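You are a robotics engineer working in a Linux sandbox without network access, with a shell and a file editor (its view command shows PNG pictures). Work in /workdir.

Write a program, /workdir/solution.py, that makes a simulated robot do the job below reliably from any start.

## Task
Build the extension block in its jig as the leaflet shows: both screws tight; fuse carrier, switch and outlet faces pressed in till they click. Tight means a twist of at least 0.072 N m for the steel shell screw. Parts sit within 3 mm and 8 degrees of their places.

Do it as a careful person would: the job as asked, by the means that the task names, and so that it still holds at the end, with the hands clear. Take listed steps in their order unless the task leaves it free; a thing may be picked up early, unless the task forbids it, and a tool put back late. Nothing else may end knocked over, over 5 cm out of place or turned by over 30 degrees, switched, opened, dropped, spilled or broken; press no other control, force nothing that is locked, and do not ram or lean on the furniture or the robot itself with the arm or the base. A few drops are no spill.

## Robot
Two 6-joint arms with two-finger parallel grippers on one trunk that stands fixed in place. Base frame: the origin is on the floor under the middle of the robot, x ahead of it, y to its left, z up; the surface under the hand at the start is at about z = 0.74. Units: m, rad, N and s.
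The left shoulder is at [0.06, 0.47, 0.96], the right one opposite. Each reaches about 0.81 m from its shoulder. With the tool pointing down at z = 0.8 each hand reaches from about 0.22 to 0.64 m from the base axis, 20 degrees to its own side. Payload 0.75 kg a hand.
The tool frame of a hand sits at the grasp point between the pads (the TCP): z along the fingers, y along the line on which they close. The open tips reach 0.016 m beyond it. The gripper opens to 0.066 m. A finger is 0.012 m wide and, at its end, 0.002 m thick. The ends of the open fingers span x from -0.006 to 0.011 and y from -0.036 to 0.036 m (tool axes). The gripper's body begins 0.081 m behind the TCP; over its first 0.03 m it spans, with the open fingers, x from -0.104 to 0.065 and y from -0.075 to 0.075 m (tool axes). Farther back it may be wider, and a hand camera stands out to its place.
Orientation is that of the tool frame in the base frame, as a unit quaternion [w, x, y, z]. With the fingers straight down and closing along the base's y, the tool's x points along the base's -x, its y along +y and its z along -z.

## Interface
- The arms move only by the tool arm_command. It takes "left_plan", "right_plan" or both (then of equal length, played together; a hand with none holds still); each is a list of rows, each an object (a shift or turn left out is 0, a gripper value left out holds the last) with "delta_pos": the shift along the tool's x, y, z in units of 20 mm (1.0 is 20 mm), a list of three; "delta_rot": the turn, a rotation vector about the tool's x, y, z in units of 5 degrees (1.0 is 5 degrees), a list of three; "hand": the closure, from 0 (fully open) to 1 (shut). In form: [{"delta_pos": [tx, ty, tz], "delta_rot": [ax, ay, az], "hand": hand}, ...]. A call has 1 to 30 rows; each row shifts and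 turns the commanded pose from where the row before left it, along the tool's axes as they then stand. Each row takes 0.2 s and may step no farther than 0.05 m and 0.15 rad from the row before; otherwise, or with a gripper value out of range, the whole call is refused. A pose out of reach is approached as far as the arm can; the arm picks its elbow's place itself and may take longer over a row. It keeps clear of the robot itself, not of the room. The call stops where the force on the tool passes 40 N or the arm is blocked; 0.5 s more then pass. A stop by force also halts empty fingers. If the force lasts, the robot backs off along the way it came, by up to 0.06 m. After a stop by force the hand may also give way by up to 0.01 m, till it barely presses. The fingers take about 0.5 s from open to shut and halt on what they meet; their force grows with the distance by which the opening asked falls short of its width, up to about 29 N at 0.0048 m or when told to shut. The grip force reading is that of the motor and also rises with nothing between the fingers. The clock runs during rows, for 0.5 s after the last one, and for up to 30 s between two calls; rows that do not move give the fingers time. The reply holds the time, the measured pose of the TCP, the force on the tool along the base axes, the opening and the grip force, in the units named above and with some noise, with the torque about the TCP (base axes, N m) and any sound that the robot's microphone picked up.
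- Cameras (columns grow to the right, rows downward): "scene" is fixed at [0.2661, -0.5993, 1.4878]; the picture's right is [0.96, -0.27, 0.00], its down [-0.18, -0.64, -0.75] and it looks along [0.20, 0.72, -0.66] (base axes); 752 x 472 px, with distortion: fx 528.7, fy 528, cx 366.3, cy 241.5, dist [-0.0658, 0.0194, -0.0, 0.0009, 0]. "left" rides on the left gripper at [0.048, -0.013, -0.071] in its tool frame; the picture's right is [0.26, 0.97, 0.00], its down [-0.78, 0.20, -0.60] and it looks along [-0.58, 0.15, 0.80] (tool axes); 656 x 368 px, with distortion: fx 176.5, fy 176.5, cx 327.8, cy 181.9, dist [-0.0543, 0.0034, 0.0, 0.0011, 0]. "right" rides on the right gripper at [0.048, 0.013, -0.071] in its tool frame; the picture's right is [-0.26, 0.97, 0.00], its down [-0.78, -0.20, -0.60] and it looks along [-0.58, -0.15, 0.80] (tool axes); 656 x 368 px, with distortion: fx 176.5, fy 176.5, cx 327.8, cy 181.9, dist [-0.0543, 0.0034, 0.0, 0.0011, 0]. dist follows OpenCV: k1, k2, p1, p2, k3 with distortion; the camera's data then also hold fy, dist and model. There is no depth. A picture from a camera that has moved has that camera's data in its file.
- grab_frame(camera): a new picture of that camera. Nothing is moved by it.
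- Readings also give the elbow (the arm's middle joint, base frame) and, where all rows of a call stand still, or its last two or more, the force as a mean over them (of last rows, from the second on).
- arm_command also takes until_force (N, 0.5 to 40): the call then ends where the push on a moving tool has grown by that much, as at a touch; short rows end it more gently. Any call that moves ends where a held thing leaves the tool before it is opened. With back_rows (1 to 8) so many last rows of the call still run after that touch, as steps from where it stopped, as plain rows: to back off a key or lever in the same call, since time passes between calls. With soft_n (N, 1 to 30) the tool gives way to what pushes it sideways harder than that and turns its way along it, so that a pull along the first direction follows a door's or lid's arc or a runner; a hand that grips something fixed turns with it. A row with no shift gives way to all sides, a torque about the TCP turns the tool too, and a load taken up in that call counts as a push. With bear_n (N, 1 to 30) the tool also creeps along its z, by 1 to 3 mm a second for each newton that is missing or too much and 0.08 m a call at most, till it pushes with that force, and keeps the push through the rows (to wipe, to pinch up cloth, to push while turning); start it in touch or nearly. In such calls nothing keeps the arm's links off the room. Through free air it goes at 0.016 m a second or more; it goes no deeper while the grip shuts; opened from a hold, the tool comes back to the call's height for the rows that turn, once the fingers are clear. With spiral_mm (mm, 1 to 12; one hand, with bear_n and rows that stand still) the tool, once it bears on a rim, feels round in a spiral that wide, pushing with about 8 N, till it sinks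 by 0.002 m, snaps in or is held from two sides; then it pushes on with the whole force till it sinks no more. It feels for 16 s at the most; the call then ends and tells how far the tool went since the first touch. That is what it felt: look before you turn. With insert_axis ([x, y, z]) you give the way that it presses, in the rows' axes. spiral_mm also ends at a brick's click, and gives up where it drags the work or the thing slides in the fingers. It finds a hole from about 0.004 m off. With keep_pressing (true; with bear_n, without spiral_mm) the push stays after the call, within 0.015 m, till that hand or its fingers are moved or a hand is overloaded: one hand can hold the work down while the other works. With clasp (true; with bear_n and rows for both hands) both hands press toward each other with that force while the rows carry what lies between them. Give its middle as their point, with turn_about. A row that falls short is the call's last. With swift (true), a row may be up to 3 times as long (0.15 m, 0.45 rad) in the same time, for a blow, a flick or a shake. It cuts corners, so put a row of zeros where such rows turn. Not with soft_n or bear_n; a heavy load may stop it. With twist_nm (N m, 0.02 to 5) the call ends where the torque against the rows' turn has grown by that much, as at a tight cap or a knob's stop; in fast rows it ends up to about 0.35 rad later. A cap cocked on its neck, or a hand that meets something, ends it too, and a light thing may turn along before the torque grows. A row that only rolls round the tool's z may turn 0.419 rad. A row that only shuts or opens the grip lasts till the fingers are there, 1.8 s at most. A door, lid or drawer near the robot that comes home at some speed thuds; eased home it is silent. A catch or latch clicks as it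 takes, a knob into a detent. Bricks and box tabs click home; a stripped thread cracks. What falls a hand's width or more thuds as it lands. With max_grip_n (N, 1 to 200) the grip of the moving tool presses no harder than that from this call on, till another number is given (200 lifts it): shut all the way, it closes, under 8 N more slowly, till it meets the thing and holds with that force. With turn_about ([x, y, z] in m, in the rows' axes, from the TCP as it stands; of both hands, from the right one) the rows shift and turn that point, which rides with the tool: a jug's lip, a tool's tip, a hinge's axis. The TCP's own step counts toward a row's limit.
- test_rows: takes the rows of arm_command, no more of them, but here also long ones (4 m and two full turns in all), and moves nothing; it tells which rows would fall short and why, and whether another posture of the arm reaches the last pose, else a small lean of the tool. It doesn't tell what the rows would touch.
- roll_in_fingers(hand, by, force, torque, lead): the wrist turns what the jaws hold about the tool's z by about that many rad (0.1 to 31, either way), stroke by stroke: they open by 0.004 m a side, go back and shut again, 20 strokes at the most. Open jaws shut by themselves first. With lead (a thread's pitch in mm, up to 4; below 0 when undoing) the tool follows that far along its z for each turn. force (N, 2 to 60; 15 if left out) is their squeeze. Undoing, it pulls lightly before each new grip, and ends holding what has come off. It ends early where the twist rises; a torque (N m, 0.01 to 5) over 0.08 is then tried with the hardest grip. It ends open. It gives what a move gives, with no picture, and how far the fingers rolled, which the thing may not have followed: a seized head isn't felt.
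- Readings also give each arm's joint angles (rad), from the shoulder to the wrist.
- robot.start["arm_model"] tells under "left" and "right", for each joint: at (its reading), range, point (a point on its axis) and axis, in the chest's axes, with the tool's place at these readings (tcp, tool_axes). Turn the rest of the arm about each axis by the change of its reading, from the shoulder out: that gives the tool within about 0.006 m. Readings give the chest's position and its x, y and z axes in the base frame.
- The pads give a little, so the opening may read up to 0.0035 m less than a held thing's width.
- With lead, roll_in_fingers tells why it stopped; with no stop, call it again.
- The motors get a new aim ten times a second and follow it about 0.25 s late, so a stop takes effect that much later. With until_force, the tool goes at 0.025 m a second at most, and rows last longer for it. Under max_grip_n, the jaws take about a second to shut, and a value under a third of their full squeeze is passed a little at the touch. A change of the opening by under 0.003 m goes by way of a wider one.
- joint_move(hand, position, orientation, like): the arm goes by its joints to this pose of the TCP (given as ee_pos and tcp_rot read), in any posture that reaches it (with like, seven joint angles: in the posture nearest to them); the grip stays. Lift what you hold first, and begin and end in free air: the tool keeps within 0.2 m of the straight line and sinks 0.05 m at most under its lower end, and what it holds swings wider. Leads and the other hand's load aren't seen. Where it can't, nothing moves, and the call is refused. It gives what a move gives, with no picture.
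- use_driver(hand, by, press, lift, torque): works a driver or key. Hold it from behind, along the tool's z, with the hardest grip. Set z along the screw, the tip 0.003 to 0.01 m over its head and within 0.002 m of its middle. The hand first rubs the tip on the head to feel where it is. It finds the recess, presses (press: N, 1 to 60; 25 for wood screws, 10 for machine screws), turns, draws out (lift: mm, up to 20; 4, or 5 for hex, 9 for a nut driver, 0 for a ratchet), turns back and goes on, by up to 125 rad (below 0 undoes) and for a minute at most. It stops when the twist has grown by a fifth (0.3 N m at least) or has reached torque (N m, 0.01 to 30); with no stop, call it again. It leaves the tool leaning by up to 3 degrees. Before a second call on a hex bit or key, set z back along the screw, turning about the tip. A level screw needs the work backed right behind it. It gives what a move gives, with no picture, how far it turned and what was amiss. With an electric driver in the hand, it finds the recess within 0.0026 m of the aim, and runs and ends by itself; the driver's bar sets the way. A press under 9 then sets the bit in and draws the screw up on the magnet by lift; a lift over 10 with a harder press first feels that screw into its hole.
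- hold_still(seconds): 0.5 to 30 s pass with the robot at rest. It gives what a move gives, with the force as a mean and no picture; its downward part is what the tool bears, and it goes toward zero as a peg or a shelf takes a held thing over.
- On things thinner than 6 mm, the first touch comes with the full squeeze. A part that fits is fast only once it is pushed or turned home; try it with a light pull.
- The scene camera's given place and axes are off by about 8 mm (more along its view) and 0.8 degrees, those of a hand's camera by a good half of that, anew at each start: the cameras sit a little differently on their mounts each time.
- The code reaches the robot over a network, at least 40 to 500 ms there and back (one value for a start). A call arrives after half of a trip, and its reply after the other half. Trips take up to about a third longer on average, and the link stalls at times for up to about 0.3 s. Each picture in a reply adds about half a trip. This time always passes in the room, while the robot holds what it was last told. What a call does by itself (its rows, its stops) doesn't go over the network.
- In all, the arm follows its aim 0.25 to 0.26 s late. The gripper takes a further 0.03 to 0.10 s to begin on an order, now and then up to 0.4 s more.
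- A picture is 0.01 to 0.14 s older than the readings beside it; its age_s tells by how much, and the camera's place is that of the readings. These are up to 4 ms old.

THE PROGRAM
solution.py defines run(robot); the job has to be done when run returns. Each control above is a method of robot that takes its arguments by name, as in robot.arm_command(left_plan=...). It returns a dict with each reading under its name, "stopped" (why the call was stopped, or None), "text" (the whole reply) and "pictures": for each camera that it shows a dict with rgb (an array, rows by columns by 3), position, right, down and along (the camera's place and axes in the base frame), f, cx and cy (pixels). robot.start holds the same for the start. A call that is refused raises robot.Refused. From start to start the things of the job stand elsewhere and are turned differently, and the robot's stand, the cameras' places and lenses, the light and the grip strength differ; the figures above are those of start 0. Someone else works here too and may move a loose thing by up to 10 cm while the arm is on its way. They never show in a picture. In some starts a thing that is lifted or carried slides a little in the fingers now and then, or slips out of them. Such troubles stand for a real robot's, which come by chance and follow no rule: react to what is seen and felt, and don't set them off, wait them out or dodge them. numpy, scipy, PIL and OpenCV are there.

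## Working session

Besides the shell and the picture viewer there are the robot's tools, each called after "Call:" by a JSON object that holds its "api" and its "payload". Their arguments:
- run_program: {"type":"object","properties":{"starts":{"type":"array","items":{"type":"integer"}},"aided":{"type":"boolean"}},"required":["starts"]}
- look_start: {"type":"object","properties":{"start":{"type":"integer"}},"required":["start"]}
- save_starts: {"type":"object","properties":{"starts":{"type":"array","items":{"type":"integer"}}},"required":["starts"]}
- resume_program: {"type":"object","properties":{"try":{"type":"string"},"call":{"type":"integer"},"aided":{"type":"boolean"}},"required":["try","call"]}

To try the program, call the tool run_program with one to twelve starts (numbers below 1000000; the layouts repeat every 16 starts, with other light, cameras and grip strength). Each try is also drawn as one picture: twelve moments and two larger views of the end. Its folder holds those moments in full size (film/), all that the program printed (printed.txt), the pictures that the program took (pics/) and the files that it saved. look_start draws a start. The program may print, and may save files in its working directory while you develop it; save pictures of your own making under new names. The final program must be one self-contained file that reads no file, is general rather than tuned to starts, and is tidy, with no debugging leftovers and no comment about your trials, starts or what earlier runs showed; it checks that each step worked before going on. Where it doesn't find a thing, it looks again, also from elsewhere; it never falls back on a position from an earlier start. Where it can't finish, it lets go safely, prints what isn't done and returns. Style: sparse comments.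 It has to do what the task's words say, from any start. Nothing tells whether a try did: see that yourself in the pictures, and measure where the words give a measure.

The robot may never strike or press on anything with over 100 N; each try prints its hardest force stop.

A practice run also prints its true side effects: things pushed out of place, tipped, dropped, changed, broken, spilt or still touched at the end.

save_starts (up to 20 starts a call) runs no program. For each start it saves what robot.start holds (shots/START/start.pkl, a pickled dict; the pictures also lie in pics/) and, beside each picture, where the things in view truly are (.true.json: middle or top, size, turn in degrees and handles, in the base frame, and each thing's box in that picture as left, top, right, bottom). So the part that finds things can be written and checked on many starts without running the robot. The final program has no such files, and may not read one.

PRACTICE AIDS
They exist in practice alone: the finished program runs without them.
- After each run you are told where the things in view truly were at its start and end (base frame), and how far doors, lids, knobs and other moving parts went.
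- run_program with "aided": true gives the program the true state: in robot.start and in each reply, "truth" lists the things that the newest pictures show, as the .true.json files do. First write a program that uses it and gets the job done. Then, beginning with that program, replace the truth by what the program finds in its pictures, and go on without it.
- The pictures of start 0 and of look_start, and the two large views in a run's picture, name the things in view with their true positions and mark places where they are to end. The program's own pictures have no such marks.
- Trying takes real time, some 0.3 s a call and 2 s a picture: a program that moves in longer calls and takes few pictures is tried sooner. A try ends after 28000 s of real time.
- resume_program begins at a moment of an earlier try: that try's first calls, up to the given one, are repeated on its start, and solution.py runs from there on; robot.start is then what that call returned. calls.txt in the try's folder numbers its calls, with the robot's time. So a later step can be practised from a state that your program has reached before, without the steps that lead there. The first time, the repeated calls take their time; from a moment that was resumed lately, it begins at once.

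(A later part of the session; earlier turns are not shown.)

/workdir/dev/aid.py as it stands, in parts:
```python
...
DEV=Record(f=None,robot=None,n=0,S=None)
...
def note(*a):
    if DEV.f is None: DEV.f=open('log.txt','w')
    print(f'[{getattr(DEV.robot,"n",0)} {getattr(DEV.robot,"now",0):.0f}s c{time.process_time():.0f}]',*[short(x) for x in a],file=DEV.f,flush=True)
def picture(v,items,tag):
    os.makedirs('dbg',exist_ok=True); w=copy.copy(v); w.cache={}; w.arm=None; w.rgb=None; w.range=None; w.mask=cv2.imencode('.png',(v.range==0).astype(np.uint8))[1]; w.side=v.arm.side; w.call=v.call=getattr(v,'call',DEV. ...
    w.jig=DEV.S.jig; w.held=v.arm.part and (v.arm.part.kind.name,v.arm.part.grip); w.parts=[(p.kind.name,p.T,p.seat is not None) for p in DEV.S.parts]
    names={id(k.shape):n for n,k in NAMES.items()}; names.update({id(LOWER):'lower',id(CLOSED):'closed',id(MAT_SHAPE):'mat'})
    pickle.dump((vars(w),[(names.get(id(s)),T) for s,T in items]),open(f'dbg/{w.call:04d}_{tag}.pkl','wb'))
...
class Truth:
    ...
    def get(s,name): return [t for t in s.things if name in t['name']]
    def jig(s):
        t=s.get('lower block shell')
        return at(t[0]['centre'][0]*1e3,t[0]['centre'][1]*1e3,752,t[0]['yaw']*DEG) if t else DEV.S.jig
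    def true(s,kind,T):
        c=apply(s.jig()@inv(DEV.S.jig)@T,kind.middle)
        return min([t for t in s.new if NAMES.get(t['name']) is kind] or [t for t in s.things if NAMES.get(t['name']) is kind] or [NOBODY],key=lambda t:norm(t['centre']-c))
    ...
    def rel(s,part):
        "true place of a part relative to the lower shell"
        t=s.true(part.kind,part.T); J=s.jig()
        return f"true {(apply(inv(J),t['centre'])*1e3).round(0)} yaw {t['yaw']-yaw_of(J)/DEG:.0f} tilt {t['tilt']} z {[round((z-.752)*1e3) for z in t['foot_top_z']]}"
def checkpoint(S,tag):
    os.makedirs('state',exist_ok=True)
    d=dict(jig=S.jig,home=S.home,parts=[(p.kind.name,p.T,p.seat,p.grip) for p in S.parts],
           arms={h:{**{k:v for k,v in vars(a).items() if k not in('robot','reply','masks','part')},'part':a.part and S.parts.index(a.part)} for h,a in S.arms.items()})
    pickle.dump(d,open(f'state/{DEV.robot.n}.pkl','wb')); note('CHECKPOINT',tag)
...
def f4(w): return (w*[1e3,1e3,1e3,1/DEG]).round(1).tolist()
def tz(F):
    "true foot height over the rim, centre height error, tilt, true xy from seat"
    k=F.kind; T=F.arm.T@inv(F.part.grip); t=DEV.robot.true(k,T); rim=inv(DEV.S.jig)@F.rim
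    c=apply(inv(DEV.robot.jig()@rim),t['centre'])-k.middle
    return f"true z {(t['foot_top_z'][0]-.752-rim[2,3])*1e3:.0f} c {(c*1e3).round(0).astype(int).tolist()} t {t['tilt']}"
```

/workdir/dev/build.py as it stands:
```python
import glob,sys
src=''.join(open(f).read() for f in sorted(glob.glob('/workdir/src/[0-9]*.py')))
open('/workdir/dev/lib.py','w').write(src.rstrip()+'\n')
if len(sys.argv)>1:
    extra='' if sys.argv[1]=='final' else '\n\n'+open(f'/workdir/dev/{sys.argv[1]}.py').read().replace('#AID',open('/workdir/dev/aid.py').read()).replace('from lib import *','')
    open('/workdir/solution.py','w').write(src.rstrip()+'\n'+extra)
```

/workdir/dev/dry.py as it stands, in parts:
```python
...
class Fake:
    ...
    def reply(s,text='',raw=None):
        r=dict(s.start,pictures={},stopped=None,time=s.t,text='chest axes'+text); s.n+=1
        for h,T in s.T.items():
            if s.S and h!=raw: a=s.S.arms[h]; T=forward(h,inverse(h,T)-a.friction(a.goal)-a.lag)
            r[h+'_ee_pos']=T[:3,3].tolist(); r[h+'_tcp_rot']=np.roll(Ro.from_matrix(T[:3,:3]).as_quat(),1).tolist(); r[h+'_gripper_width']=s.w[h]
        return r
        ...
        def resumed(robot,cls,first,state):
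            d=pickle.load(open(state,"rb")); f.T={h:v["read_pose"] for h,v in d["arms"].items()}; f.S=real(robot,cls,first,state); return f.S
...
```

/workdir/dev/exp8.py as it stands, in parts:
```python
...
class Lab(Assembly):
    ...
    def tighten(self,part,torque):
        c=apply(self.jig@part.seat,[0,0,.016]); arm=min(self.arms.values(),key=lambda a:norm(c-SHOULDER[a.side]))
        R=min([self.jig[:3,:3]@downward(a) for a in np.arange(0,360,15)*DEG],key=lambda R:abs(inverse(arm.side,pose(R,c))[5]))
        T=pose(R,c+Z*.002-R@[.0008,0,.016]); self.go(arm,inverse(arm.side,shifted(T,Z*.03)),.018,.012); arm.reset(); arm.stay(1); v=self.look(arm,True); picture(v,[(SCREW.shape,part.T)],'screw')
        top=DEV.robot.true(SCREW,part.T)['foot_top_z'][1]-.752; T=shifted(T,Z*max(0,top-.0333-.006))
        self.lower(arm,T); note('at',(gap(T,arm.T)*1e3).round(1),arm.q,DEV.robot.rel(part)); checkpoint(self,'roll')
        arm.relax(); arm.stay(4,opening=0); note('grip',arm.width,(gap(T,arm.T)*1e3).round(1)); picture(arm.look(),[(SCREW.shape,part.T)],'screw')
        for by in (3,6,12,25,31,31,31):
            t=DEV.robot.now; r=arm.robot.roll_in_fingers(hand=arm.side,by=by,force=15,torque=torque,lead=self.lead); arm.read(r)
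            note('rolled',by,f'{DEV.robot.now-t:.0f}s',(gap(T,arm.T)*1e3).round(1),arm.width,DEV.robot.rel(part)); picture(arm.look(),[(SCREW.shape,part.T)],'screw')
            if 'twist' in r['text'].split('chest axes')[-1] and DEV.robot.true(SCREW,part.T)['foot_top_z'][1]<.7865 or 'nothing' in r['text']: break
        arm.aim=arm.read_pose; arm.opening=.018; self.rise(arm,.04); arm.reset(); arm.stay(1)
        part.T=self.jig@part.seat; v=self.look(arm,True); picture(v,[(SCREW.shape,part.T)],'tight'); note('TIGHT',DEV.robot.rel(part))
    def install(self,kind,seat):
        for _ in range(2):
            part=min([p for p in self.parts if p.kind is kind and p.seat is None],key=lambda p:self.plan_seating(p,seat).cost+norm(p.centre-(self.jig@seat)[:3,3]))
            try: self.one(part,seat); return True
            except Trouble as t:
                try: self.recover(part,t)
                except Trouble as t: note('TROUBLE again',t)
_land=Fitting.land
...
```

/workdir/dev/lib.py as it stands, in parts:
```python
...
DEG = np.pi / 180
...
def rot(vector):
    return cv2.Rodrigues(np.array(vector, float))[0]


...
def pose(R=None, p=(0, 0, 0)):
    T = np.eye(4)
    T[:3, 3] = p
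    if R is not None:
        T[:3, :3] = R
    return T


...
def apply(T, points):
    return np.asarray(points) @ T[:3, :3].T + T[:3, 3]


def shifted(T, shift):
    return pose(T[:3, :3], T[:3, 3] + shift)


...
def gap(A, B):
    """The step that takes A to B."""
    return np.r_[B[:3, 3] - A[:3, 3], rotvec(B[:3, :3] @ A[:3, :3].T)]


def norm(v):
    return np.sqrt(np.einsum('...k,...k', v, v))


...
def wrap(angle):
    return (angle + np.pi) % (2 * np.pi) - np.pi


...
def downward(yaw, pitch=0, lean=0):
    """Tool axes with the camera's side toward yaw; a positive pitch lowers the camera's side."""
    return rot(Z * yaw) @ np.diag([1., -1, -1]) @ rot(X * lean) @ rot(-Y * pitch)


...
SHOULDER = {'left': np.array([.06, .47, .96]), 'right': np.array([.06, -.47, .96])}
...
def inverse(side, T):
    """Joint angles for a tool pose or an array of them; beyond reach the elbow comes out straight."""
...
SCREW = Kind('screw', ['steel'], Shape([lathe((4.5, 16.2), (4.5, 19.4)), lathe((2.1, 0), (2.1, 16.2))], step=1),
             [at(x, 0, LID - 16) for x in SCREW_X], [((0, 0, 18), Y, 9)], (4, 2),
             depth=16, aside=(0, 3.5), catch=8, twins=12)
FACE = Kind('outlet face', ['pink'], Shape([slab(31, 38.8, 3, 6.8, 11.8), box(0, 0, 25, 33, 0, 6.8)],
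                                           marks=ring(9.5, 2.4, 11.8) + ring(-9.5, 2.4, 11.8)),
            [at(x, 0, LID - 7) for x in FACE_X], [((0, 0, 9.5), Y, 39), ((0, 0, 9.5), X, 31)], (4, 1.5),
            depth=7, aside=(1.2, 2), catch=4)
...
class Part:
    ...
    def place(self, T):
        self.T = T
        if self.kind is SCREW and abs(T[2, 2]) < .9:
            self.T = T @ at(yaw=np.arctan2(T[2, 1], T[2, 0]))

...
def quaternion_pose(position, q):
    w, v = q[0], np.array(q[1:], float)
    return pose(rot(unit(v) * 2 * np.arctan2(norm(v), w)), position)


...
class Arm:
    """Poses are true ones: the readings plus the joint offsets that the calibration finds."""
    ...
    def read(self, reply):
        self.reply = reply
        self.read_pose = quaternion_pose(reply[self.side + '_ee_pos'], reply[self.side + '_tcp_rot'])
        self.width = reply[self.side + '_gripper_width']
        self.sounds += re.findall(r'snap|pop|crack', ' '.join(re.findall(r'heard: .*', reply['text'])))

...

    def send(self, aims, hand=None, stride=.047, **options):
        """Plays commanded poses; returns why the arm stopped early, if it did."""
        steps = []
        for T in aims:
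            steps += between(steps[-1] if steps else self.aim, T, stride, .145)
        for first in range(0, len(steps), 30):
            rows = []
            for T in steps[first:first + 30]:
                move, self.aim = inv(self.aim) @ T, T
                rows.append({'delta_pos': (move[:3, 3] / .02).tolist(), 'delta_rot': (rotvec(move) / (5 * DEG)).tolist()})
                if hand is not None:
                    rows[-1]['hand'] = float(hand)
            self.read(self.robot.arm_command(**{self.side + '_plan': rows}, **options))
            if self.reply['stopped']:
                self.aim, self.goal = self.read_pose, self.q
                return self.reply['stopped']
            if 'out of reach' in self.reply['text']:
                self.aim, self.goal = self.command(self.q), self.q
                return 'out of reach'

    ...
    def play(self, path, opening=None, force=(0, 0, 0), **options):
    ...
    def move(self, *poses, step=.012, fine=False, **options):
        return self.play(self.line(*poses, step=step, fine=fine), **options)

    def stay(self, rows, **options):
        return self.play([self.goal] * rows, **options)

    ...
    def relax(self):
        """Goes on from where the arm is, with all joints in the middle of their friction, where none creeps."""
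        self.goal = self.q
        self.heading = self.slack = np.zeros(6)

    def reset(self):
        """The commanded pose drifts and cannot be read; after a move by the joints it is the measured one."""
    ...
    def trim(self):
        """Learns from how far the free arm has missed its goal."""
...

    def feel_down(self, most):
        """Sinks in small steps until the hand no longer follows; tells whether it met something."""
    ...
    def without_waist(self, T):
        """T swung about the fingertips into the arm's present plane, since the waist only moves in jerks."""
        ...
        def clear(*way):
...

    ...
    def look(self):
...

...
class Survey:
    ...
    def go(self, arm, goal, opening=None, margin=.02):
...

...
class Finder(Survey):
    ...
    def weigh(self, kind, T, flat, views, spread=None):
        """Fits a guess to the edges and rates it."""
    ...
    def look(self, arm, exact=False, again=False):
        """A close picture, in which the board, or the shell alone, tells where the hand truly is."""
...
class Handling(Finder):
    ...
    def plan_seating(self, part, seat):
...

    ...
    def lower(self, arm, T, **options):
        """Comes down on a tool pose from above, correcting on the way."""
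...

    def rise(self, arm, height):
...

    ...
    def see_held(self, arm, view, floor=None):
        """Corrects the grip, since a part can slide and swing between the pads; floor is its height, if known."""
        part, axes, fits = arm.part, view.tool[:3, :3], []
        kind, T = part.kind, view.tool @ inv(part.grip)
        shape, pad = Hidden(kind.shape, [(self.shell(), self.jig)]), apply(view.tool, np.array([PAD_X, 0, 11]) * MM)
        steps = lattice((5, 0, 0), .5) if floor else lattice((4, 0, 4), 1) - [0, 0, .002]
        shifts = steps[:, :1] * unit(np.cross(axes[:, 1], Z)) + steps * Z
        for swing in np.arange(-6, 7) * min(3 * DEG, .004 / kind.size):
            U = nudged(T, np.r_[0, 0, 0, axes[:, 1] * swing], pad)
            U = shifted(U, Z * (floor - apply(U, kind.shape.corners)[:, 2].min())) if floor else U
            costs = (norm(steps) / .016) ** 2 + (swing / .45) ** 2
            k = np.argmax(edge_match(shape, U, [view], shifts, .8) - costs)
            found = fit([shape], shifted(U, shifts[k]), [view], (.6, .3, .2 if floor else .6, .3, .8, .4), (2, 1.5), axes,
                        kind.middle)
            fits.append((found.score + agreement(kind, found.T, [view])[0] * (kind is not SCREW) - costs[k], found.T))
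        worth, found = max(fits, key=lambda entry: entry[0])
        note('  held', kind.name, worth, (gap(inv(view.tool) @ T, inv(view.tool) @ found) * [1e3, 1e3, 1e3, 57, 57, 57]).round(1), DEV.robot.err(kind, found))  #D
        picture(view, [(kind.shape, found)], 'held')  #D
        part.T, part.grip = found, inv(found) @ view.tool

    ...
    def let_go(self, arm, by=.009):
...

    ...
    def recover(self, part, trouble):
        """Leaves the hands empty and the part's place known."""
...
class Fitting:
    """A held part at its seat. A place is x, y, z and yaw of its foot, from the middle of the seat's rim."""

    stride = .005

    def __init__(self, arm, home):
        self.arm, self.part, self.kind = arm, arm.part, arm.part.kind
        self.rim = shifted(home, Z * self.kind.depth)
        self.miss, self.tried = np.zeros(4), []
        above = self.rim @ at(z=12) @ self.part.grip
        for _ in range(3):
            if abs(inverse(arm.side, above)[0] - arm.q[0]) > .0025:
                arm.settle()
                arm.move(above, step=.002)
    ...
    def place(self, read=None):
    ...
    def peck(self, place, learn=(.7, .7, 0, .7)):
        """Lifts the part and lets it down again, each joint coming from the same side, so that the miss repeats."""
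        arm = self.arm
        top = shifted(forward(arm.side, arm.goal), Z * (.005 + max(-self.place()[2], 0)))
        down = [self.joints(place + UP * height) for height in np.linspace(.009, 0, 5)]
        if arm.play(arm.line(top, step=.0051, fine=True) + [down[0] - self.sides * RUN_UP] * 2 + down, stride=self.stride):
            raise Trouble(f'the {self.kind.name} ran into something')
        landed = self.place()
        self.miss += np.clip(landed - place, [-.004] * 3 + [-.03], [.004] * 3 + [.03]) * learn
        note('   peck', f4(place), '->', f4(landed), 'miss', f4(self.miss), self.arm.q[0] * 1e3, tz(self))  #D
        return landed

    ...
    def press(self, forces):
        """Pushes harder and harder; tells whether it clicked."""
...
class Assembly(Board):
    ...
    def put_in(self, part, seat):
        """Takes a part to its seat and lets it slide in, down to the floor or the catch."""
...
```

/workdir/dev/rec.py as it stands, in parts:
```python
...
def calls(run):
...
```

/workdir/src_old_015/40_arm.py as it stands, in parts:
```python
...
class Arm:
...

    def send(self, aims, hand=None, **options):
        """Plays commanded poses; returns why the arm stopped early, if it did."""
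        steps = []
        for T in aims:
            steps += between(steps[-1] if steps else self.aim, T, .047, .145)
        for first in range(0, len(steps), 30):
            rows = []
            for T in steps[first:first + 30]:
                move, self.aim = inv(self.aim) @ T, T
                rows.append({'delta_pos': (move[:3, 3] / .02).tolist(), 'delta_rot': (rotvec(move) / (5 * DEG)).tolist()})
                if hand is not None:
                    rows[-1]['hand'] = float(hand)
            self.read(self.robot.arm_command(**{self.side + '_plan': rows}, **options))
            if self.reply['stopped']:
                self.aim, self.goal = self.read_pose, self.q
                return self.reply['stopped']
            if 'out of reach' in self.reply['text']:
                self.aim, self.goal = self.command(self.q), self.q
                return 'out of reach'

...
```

View /workdir/v/a.png

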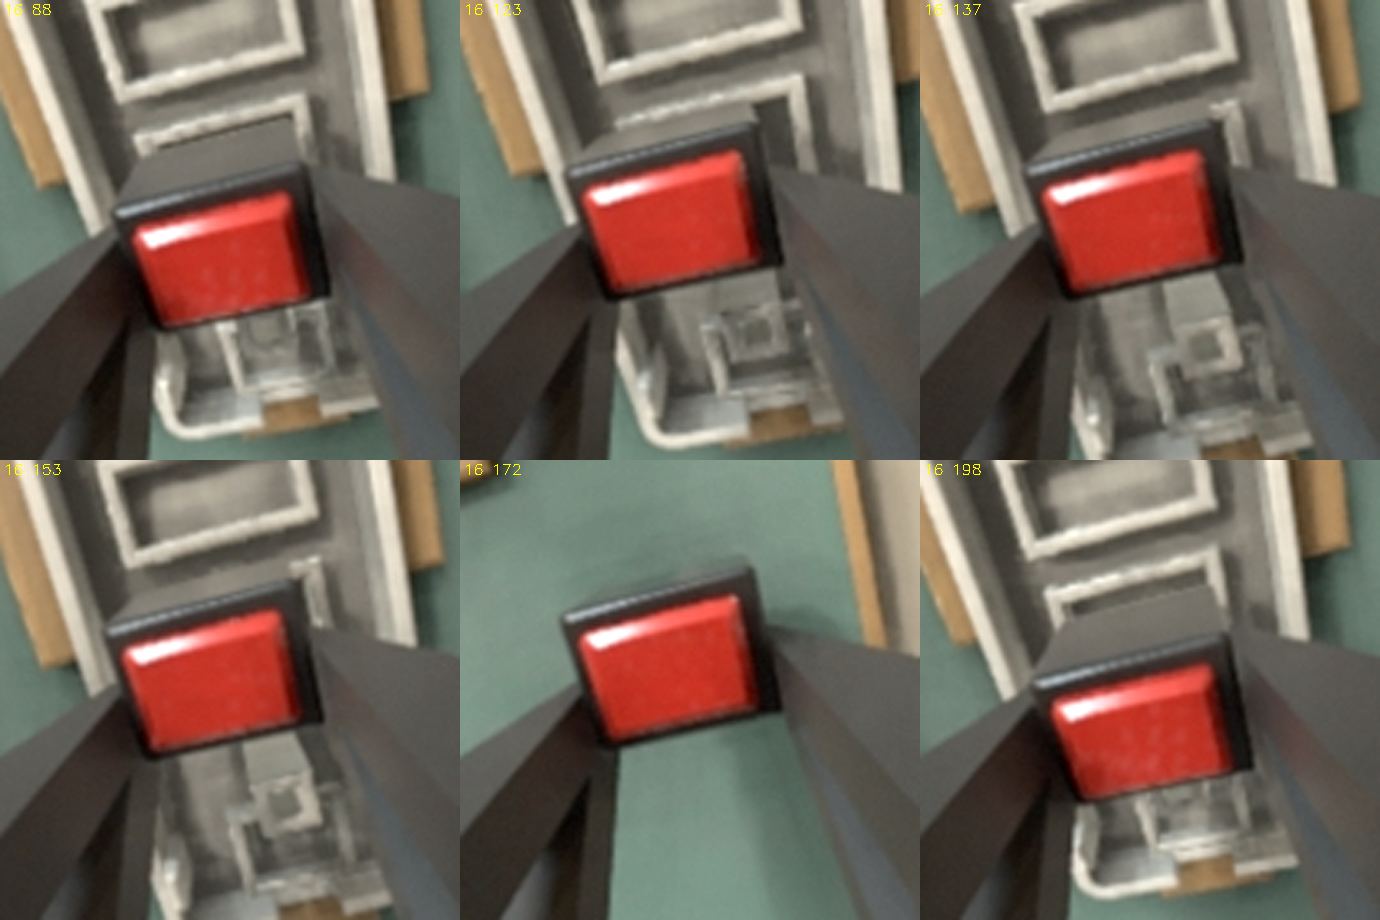

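```bash
cd /workdir/dev; cat > d8.py <<'E'
from dbg import *
from rec import *
L=calls(sys.argv[1]); side=sys.argv[2]; a,b=map(int,sys.argv[3:5])
def sim(mode,dec=None,dead=0):
    T=quaternion_pose(L[a][2][side+'_ee_pos'],L[a][2][side+'_tcp_rot']); out=[]
    for c in range(a+1,b):
        n,kw,r=L[c]
        for row in kw.get(side+'_plan',[]):
            p,w=np.array(row['delta_pos']),np.array(row['delta_rot'])
            if dec: p,w=p.round(dec),w.round(dec)
            if dead: w=w*(norm(w)>dead)
            R=rot(w*5*DEG); p=p*.02
            T=T@pose(R,{'old':p,'new':R@p,'mid':rot(w*2.5*DEG)@p}[mode])
        if n=='arm_command': out.append(gap(T,quaternion_pose(r[side+'_ee_pos'],r[side+'_tcp_rot']))*1e3)
    out=np.array(out); k=len(out)//3
    return [out[i*k:(i+1)*k].mean(0).round(1).tolist() for i in range(3)]
for m in(('old',),('new',),('mid',),('old',1),('old',2),('old',3),('old',None,.01),('old',None,.03)): print(m,*sim(*m))
print([len(L[c][1].get(side+'_plan',[])) for c in range(a,b)])
E
python3 d8.py 016_start5 right 92 119
```

```text
('old',) [-1.6, -0.8, 0.7, 1.8, 2.0, 0.8] [-3.9, -2.3, -0.1, 4.4, 6.0, 4.6] [-4.7, -4.2, 0.1, 6.0, 3.6, 6.2]
('new',) [2.3, 4.4, -1.2, 1.8, 2.0, 0.8] [4.0, 8.2, -4.0, 4.4, 6.0, 4.6] [4.7, 8.1, -4.6, 6.0, 3.6, 6.2]
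('mid',) [0.3, 1.8, -0.3, 1.8, 2.0, 0.8] [0.1, 2.9, -2.1, 4.4, 6.0, 4.6] [-0.0, 1.9, -2.3, 6.0, 3.6, 6.2]
('old', 1) [13.7, -10.1, -8.7, 3.1, 40.6, 8.4] [22.8, -19.4, -24.2, -229.8, 90.5, -54.0] [41.7, -77.2, -55.9, -463.1, 110.8, -222.6]
('old', 2) [-1.9, 0.3, 1.3, 2.1, -1.0, -3.4] [-7.0, -0.0, 1.5, 5.2, 2.1, -10.2] [-12.4, 1.7, 3.8, 26.5, 13.7, 1.2]
('old', 3) [-1.7, -0.8, 0.6, 1.2, 2.4, 0.5] [-4.0, -2.1, -0.2, 2.3, 6.6, 2.5] [-4.8, -3.9, -0.1, 1.2, 4.5, 2.5]
('old', None, 0.01) [-1.6, -0.8, 0.7, 1.2, 1.5, -2.2] [-3.9, -2.3, -0.1, 2.7, 4.4, -3.8] [-4.7, -4.2, 0.1, 3.3, 0.9, -7.7]
('old', None, 0.03) [-1.6, -0.8, 0.7, 1.2, 1.5, -2.2] [-3.9, -2.3, -0.1, 2.7, 4.4, -3.8] [-4.7, -4.2, 0.1, 3.3, 0.9, -7.7]
[8, 8, 8, 8, 8, 8, 8, 8, 8, 18, 18, 18, 18, 18, 18, 18, 18, 18, 25, 25, 25, 25, 25, 25, 25, 25, 25]
```

```bash
cd /workdir; python3 - <<'E'
def sub(f,a,b,n=1):
    s=open(f).read(); assert a in s,(f,a); open(f,'w').write(s.replace(a,b,n))
A='src/40_arm.py'; S='src/80_assembly.py'
sub(A,"hand=None, stride=.047, **options):","hand=None, **options):"); sub(A,"self.aim, T, stride, .145)","self.aim, T, .047, .145)")
sub(S,", stride=self.stride):","):"); sub(S,"    stride = .005\n\n","")
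sub('src/60_handling.py',"costs = (norm(steps) / .016) ** 2 + (swing / .45) ** 2","costs = (norm(steps) / .02) ** 2 + (swing / .27) ** 2")
E
cat > dev/exp9.py <<'E'
from lib import *
#AID
class Turning:
    def __init__(self,arm,centre,x0):
        self.arm,self.centre,self.miss,self.x0=arm,centre,np.zeros(3),x0
        self.axes=min((downward(a) for a in np.arange(0,360,5)*DEG),key=lambda R:abs(inverse(arm.side,pose(R,centre))[5]))
        self.height=.003
    def tool(self,angle):
        R=self.axes@rot(Z*angle)
        return pose(R,self.centre+Z*self.height-R@[self.x0,0,.016])
    def path(self,a,b):
        return [inverse(self.arm.side,self.arm.without_waist(shifted(self.tool(x),-self.miss))) for x in np.linspace(a,b,2+int(abs(b-a)/.13))]
    def off(self,angle):
        return apply(self.arm.T,[self.x0,0,.016])-self.centre-Z*self.height
    def lag(self):
        return (inverse(self.arm.side,self.arm.aim)-inverse(self.arm.side,self.arm.read_pose))[5]
    def stroke(self,half,grip,push,part):
        arm=self.arm; go=self.path(-half,half); o0=self.off(0); t=DEV.robot.now
        arm.play([arm.goal]*4+go,grip,force=-Z*push); o1=self.off(0); l1=self.lag(); w=arm.width; tq=arm.reply[arm.side+'_torque'][2]; gf=arm.reply[arm.side+'_grip_force']; tr=DEV.robot.rel(part)
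        arm.play([arm.goal]*2+go[::-1]+[go[0]],.015); l2=self.lag()
        self.miss+=np.clip(self.off(0),-.002,.002)*[.6,.6,.3]
        note('stroke',half,grip*1e3,f'{DEV.robot.now-t:.0f}s',(o0*1e3).round(1),(o1*1e3).round(1),'lag',l1*1e3,l2*1e3,'w',w*1e3,gf,'tq',tq,tr,arm.sounds)
class Lab(Assembly):
    def done(self,arm,part):
        self.rise(arm,.03); v=self.look(arm,True); picture(v,[(part.kind.shape,part.T)],'done')
        f=self.weigh(part.kind,part.T,True,[v],(1,1,1,.5,.5,1)); note('DONE',part.kind.name,DEV.robot.rel(part),f.score,f.colour,(gap(part.T,f.T)*1e3).round(1),arm.sounds)
    def one(self,part,seat):
        kind=part.kind; F=self.put_in(part,seat); arm=F.arm; note('IN',kind.name,f4(F.place()),tz(F)); checkpoint(self,'in')
        F.press((3,6,9)); snapped='snap' in arm.sounds
        self.let_go(arm); part.T=self.jig@seat; part.seat=seat
        self.done(arm,part)
        if not snapped:
            R=arm.T[:3,:3]; T=pose(R,apply(part.T,[0,0,.0118+.004])-R@[.0034,0,.016]); arm.move(shifted(T,Z*.008),step=.005,opening=0); arm.trim(); arm.move(T,step=.002,fine=True); arm.sounds.clear()
            for f in(4,7,10,14,18,22):
                arm.move(shifted(T,-Z*.004),step=.001,force=-Z*f,fine=True); note('  top',f,(gap(T,arm.T)[:3]*1e3).round(1),DEV.robot.rel(part),arm.sounds)
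                if 'snap' in arm.sounds: break
            self.done(arm,part)
    def tighten(self,part,x0,rest):
        c=apply(self.jig@part.seat,[0,0,.016]); arm=min(self.arms.values(),key=lambda a:norm(c-SHOULDER[a.side]))
        W=Turning(arm,c,x0); T=W.tool(-1)
        self.go(arm,inverse(arm.side,shifted(T,Z*.025)),.017,.012); arm.reset(); arm.stay(1); v=self.look(arm,True); picture(v,[(SCREW.shape,part.T)],'screw')
        self.lower(arm,T); note('at',(W.off(0)*1e3).round(1),arm.q,DEV.robot.rel(part)); arm.sounds.clear()
        if rest:
            arm.feel_down(.006); note('lid',(W.off(0)*1e3).round(1)); W.centre=W.centre+Z*(W.off(0)[2]+W.height); W.height=0; arm.relax()
        arm.play(W.path(-1,1)); note('free',W.lag()*1e3,(W.off(0)*1e3).round(1)); arm.play(W.path(1,-1)); note('free',W.lag()*1e3,(W.off(0)*1e3).round(1)); W.miss+=W.off(0)*[.6,.6,0]
        yaws=[]
        for k in range(36):
            W.stroke(1,.0072,2,part); W.height=max(W.height-.0002,0 if rest else .0005)
            if k%8==0: picture(arm.look(),[(SCREW.shape,part.T)],'screw')
            t=DEV.robot.true(SCREW,part.T); yaws.append(t['yaw'])
            if len(yaws)>2 and abs(wrap((yaws[-1]-yaws[-3])*DEG))<.5 or arm.sounds: break
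        checkpoint(self,'down'); arm.play(W.path(-1,-.3))
        for g in(.0078,.0072,.0065,.0058,.005,0,0): W.stroke(.3,g,2,part)
        picture(arm.look(),[(SCREW.shape,part.T)],'screw')
        self.rise(arm,.03); part.T=self.jig@part.seat; v=self.look(arm,True); picture(v,[(SCREW.shape,part.T)],'tight'); note('TIGHT',DEV.robot.rel(part))
    def install(self,kind,seat):
        for _ in range(2):
            part=min([p for p in self.parts if p.kind is kind and p.seat is None],key=lambda p:self.plan_seating(p,seat).cost+norm(p.centre-(self.jig@seat)[:3,3]))
            try: self.one(part,seat); return True
            except Trouble as t:
                try: self.recover(part,t)
                except Trouble as t: note('TROUBLE again',t)
def dry_patch():
    Arm.feel_down=lambda s,h:True
def run(robot):
    S=resumed(robot,Lab,5,'/workdir/runs/016_start5/state/489.pkl')
    try:
        for k,p in enumerate([p for p in S.parts if p.kind is SCREW and p.seat is not None]): S.tighten(p,.002,k)
        checkpoint(S,'tight')
        for seat in FACE.seats[:2]: S.install(FACE,seat)
    except Exception: note(traceback.format_exc())
E
cd dev; python3 build.py exp9; timeout 500 python3 dry.py 5; grep -E "TROUBLE|Error|DONE|TIGHT|Trace|stroke|free" /tmp/log.txt | cut -c1-170 | awk 'NR<6 || NR>24'; sed -n 919,920p ../runs/016_start5/calls.txt
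```

```text
time 227.89999999999685 calls 118 pics 16
[10 16s c3] free 6.0 [ 0.1  0.1 -0. ]
[11 20s c3] free -6.0 [-0. -0. -0.]
[13 29s c3] stroke 1 7.2 9s [-0. -0. -0.] [-1.3  1.3 -2.9] lag 6.0 -6.0 w 7.2 0.0 tq 0.02 true [ -16. -178.   -2.] yaw 49 tilt 0 z [-12, 8] []
[16 39s c3] stroke 1 7.2 9s [-0.  -0.   0.2] [-1.3  1.3 -2.9] lag 6.0 -6.0 w 7.2 0.0 tq 0.02 true [ -16. -178.   -2.] yaw 49 tilt 0 z [-12, 8] []
[18 48s c3] stroke 1 7.2 9s [-0.  -0.   0.2] [-1.3  1.3 -2.9] lag 6.0 -6.0 w 7.2 0.0 tq 0.02 true [ -16. -178.   -2.] yaw 49 tilt 0 z [-12, 8] []
[68 168s c5] stroke 0.3 0.0 5s [-0.  0.  0.] [-1.2 -1.4 -4. ] lag 6.0 -6.0 w -1.0 0.1 tq 0.0 true [ -16. -178.   -2.] yaw 49 tilt 0 z [-12, 8] []
[71 170s c5] TIGHT true [ -16. -178.   -2.] yaw 49 tilt 0 z [-12, 8]
[95 201s c7] DONE outlet face true [-113. -227.   -6.] yaw 235 tilt 0 z [-12, 0] 0.75 0.5 [0. 0. 0. 0. 0. 0.] ['snap']
[118 228s c8] DONE outlet face true [-113. -227.   -6.] yaw 235 tilt 0 z [-12, 0] 0.75 0.5 [0. 0. 0. 0. 0. 0.] ['snap']
919 2269.3 s grab_frame
920 2275.6 s arm_command
```

```bash
cd /workdir; ls; ls src dev; wc -l src/*.py solution.py; cat dev/exp9.py
```

```text
dev
pics
runs
shots
solution.py
src
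src_old_010
src_old_014
src_old_015
start0
v
dev:
C25.pkl
S7_0.pkl
S7_11.pkl
S7_2.pkl
S7_3.pkl
S7_7.pkl
S7_9.pkl
S8_0.pkl
S8_11.pkl
S8_2.pkl
S8_3.pkl
S8_9.pkl
V1.pkl
V_005_start13.pkl
V_005_start14.pkl
V_005_start2.pkl
V_006_start9.pkl
__pycache__
a1.py
a2.py
a3.py
a4.py
a5.py
a6.py
a7.py
a8.py
a9.py
aid.py
aimlog.py
ba.py
build.py
c1.py
cam.py
crop.py
d1.py
d2.py
d4.py
d5.py
d6.py
d7.py
d8.py
data
dbg.py
dry.py
exp1.py
exp2.py
exp3.py
exp4.py
exp5.py
exp6.py
exp7.py
exp8.py
exp9.py
f1.py
f2.py
f3.py
f4.py
fitlib.py
g1.py
g2.py
g3.py
h1.py
h2.py
h3.py
h4.py
h5.py
h6.py
h7.py
h8.py
j1.py
j2.py
k1.py
k2.py
k3.py
k4.py
k5.py
k6.py
k7.py
kin.py
lib.py
m1.py
m2.py
m3.py
m4.py
m5.py
m6.py
mkdata.py
models.py
mont.py
o1.txt
o2.txt
qlog.py
rec.py
s1.py
show.py
t1.py
t2.py
t3.py
t4.out
t4.py
v1.py
z.py
zz.py

src:
00_geometry.py
10_shapes.py
15_parts.py
20_vision.py
30_room.py
40_arm.py
50_survey.py
55_finding.py
60_handling.py
70_board.py
80_assembly.py
   145 src/00_geometry.py
   147 src/10_shapes.py
    91 src/15_parts.py
   203 src/20_vision.py
    74 src/30_room.py
   252 src/40_arm.py
   192 src/50_survey.py
   323 src/55_finding.py
   246 src/60_handling.py
   113 src/70_board.py
   141 src/80_assembly.py
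  2072 solution.py
  3999 total
from lib import *
#AID
class Turning:
    def __init__(self,arm,centre,x0):
        self.arm,self.centre,self.miss,self.x0=arm,centre,np.zeros(3),x0
        self.axes=min((downward(a) for a in np.arange(0,360,5)*DEG),key=lambda R:abs(inverse(arm.side,pose(R,centre))[5]))
        self.height=.003
    def tool(self,angle):
        R=self.axes@rot(Z*angle)
        return pose(R,self.centre+Z*self.height-R@[self.x0,0,.016])
    def path(self,a,b):
        return [inverse(self.arm.side,self.arm.without_waist(shifted(self.tool(x),-self.miss))) for x in np.linspace(a,b,2+int(abs(b-a)/.13))]
    def off(self,angle):
        return apply(self.arm.T,[self.x0,0,.016])-self.centre-Z*self.height
    def lag(self):
        return (inverse(self.arm.side,self.arm.aim)-inverse(self.arm.side,self.arm.read_pose))[5]
    def stroke(self,half,grip,push,part):
        arm=self.arm; go=self.path(-half,half); o0=self.off(0); t=DEV.robot.now
        arm.play([arm.goal]*4+go,grip,force=-Z*push); o1=self.off(0); l1=self.lag(); w=arm.width; tq=arm.reply[arm.side+'_torque'][2]; gf=arm.reply[arm.side+'_grip_force']; tr=DEV.robot.rel(part)
        arm.play([arm.goal]*2+go[::-1]+[go[0]],.015); l2=self.lag()
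        self.miss+=np.clip(self.off(0),-.002,.002)*[.6,.6,.3]
        note('stroke',half,grip*1e3,f'{DEV.robot.now-t:.0f}s',(o0*1e3).round(1),(o1*1e3).round(1),'lag',l1*1e3,l2*1e3,'w',w*1e3,gf,'tq',tq,tr,arm.sounds)
class Lab(Assembly):
    def done(self,arm,part):
        self.rise(arm,.03); v=self.look(arm,True); picture(v,[(part.kind.shape,part.T)],'done')
        f=self.weigh(part.kind,part.T,True,[v],(1,1,1,.5,.5,1)); note('DONE',part.kind.name,DEV.robot.rel(part),f.score,f.colour,(gap(part.T,f.T)*1e3).round(1),arm.sounds)
    def one(self,part,seat):
        kind=part.kind; F=self.put_in(part,seat); arm=F.arm; note('IN',kind.name,f4(F.place()),tz(F)); checkpoint(self,'in')
        F.press((3,6,9)); snapped='snap' in arm.sounds
        self.let_go(arm); part.T=self.jig@seat; part.seat=seat
        self.done(arm,part)
        if not snapped:
            R=arm.T[:3,:3]; T=pose(R,apply(part.T,[0,0,.0118+.004])-R@[.0034,0,.016]); arm.move(shifted(T,Z*.008),step=.005,opening=0); arm.trim(); arm.move(T,step=.002,fine=True); arm.sounds.clear()
            for f in(4,7,10,14,18,22):
                arm.move(shifted(T,-Z*.004),step=.001,force=-Z*f,fine=True); note('  top',f,(gap(T,arm.T)[:3]*1e3).round(1),DEV.robot.rel(part),arm.sounds)
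                if 'snap' in arm.sounds: break
            self.done(arm,part)
    def tighten(self,part,x0,rest):
        c=apply(self.jig@part.seat,[0,0,.016]); arm=min(self.arms.values(),key=lambda a:norm(c-SHOULDER[a.side]))
        W=Turning(arm,c,x0); T=W.tool(-1)
        self.go(arm,inverse(arm.side,shifted(T,Z*.025)),.017,.012); arm.reset(); arm.stay(1); v=self.look(arm,True); picture(v,[(SCREW.shape,part.T)],'screw')
        self.lower(arm,T); note('at',(W.off(0)*1e3).round(1),arm.q,DEV.robot.rel(part)); arm.sounds.clear()
        if rest:
            arm.feel_down(.006); note('lid',(W.off(0)*1e3).round(1)); W.centre=W.centre+Z*(W.off(0)[2]+W.height); W.height=0; arm.relax()
        arm.play(W.path(-1,1)); note('free',W.lag()*1e3,(W.off(0)*1e3).round(1)); arm.play(W.path(1,-1)); note('free',W.lag()*1e3,(W.off(0)*1e3).round(1)); W.miss+=W.off(0)*[.6,.6,0]
        yaws=[]
        for k in range(36):
            W.stroke(1,.0072,2,part); W.height=max(W.height-.0002,0 if rest else .0005)
            if k%8==0: picture(arm.look(),[(SCREW.shape,part.T)],'screw')
            t=DEV.robot.true(SCREW,part.T); yaws.append(t['yaw'])
            if len(yaws)>2 and abs(wrap((yaws[-1]-yaws[-3])*DEG))<.5 or arm.sounds: break
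        checkpoint(self,'down'); arm.play(W.path(-1,-.3))
        for g in(.0078,.0072,.0065,.0058,.005,0,0): W.stroke(.3,g,2,part)
        picture(arm.look(),[(SCREW.shape,part.T)],'screw')
        self.rise(arm,.03); part.T=self.jig@part.seat; v=self.look(arm,True); picture(v,[(SCREW.shape,part.T)],'tight'); note('TIGHT',DEV.robot.rel(part))
    def install(self,kind,seat):
        for _ in range(2):
            part=min([p for p in self.parts if p.kind is kind and p.seat is None],key=lambda p:self.plan_seating(p,seat).cost+norm(p.centre-(self.jig@seat)[:3,3]))
            try: self.one(part,seat); return True
            except Trouble as t:
                try: self.recover(part,t)
                except Trouble as t: note('TROUBLE again',t)
def dry_patch():
    Arm.feel_down=lambda s,h:True
def run(robot):
    S=resumed(robot,Lab,5,'/workdir/runs/016_start5/state/489.pkl')
    try:
        for k,p in enumerate([p for p in S.parts if p.kind is SCREW and p.seat is not None]): S.tighten(p,.002,k)
        checkpoint(S,'tight')
        for seat in FACE.seats[:2]: S.install(FACE,seat)
    except Exception: note(traceback.format_exc())
```

Call:
{"api": "resume_program", "payload": {"try": "016_start5", "call": 919, "aided": true}}

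```text
start 5: the program ran to its end; ended at 3452 s after 437 calls; force stops 0; side effects: block lower was pushed out of place; picture: runs/017_start5/film.png
truly, at the start (base frame, m): grey cord sleeve middle [0.614, 0.148, 0.762], turned 158.0 degrees; upper block shell middle [0.443, 0.045, 0.759], turned -90.0 degrees; brass contact strip middle [0.59, 0.25, 0.761], turned -90.0 degrees; brass contact strip middle [0.55, 0.25, 0.761], turned -90.0 degrees; blue fuse carrier middle [0.401, -0.114, 0.767], turned -169.0 degrees; black mains switch middle [0.603, -0.144, 0.768], turned -77.0 degrees; steel shell screw middle [0.339, 0.043, 0.75], turned -117.0 degrees; steel shell screw middle [0.372, 0.061, 0.75], turned -41.0 degrees; pink outlet face middle [0.716, 0.313, 0.746], turned -137.0 degrees; pink outlet face middle [0.35, -0.077, 0.746], turned -90.0 degrees; pink outlet face middle [0.323, 0.158, 0.746], turned 145.0 degrees; cross screwdriver middle [0.444, -0.192, 0.858], turned 92.0 degrees; extension block work board middle [0.505, 0.045, 0.775], turned -90.0 degrees; panda eye middle [0.478, 0.405, 0.761], turned -90.0 degrees; lower block shell middle [0.55, 0.045, 0.765], turned -90.0 degrees; black panda ear middle [0.424, 0.485, 0.763], turned -90.0 degrees
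truly, at the end (base frame, m): upper block shell middle [0.31, 0.285, 0.759], turned 91.0 degrees; brass contact strip middle [0.392, 0.185, 0.776], turned 104.0 degrees; brass contact strip middle [0.412, 0.19, 0.776], turned 104.0 degrees; blue fuse carrier middle [0.417, 0.123, 0.78], turned 102.0 degrees; steel shell screw middle [0.331, 0.205, 0.755], turned -26.0 degrees; steel shell screw middle [0.355, 0.277, 0.755], turned 37.0 degrees; pink outlet face middle [0.716, 0.313, 0.746], turned -137.0 degrees; pink outlet face middle [0.389, 0.209, 0.758], turned 83.0 degrees; pink outlet face middle [0.309, 0.198, 0.758], turned 101.0 degrees; extension block leaflet middle [0.754, -0.076, 0.873], turned -91.0 degrees; cross screwdriver middle [0.574, -0.289, 0.858], turned 92.0 degrees; cross screwdriver middle [0.315, -0.191, 0.858], turned 151.0 degrees; extension block work board middle [0.373, 0.046, 0.775], turned -90.0 degrees; black panda ear middle [0.424, 0.485, 0.763], turned -90.0 degrees; black panda ear middle [0.424, 0.545, 0.763], turned -90.0 degrees; wall unit leaflet middle [0.759, -0.535, 0.873], turned -90.0 degrees
```

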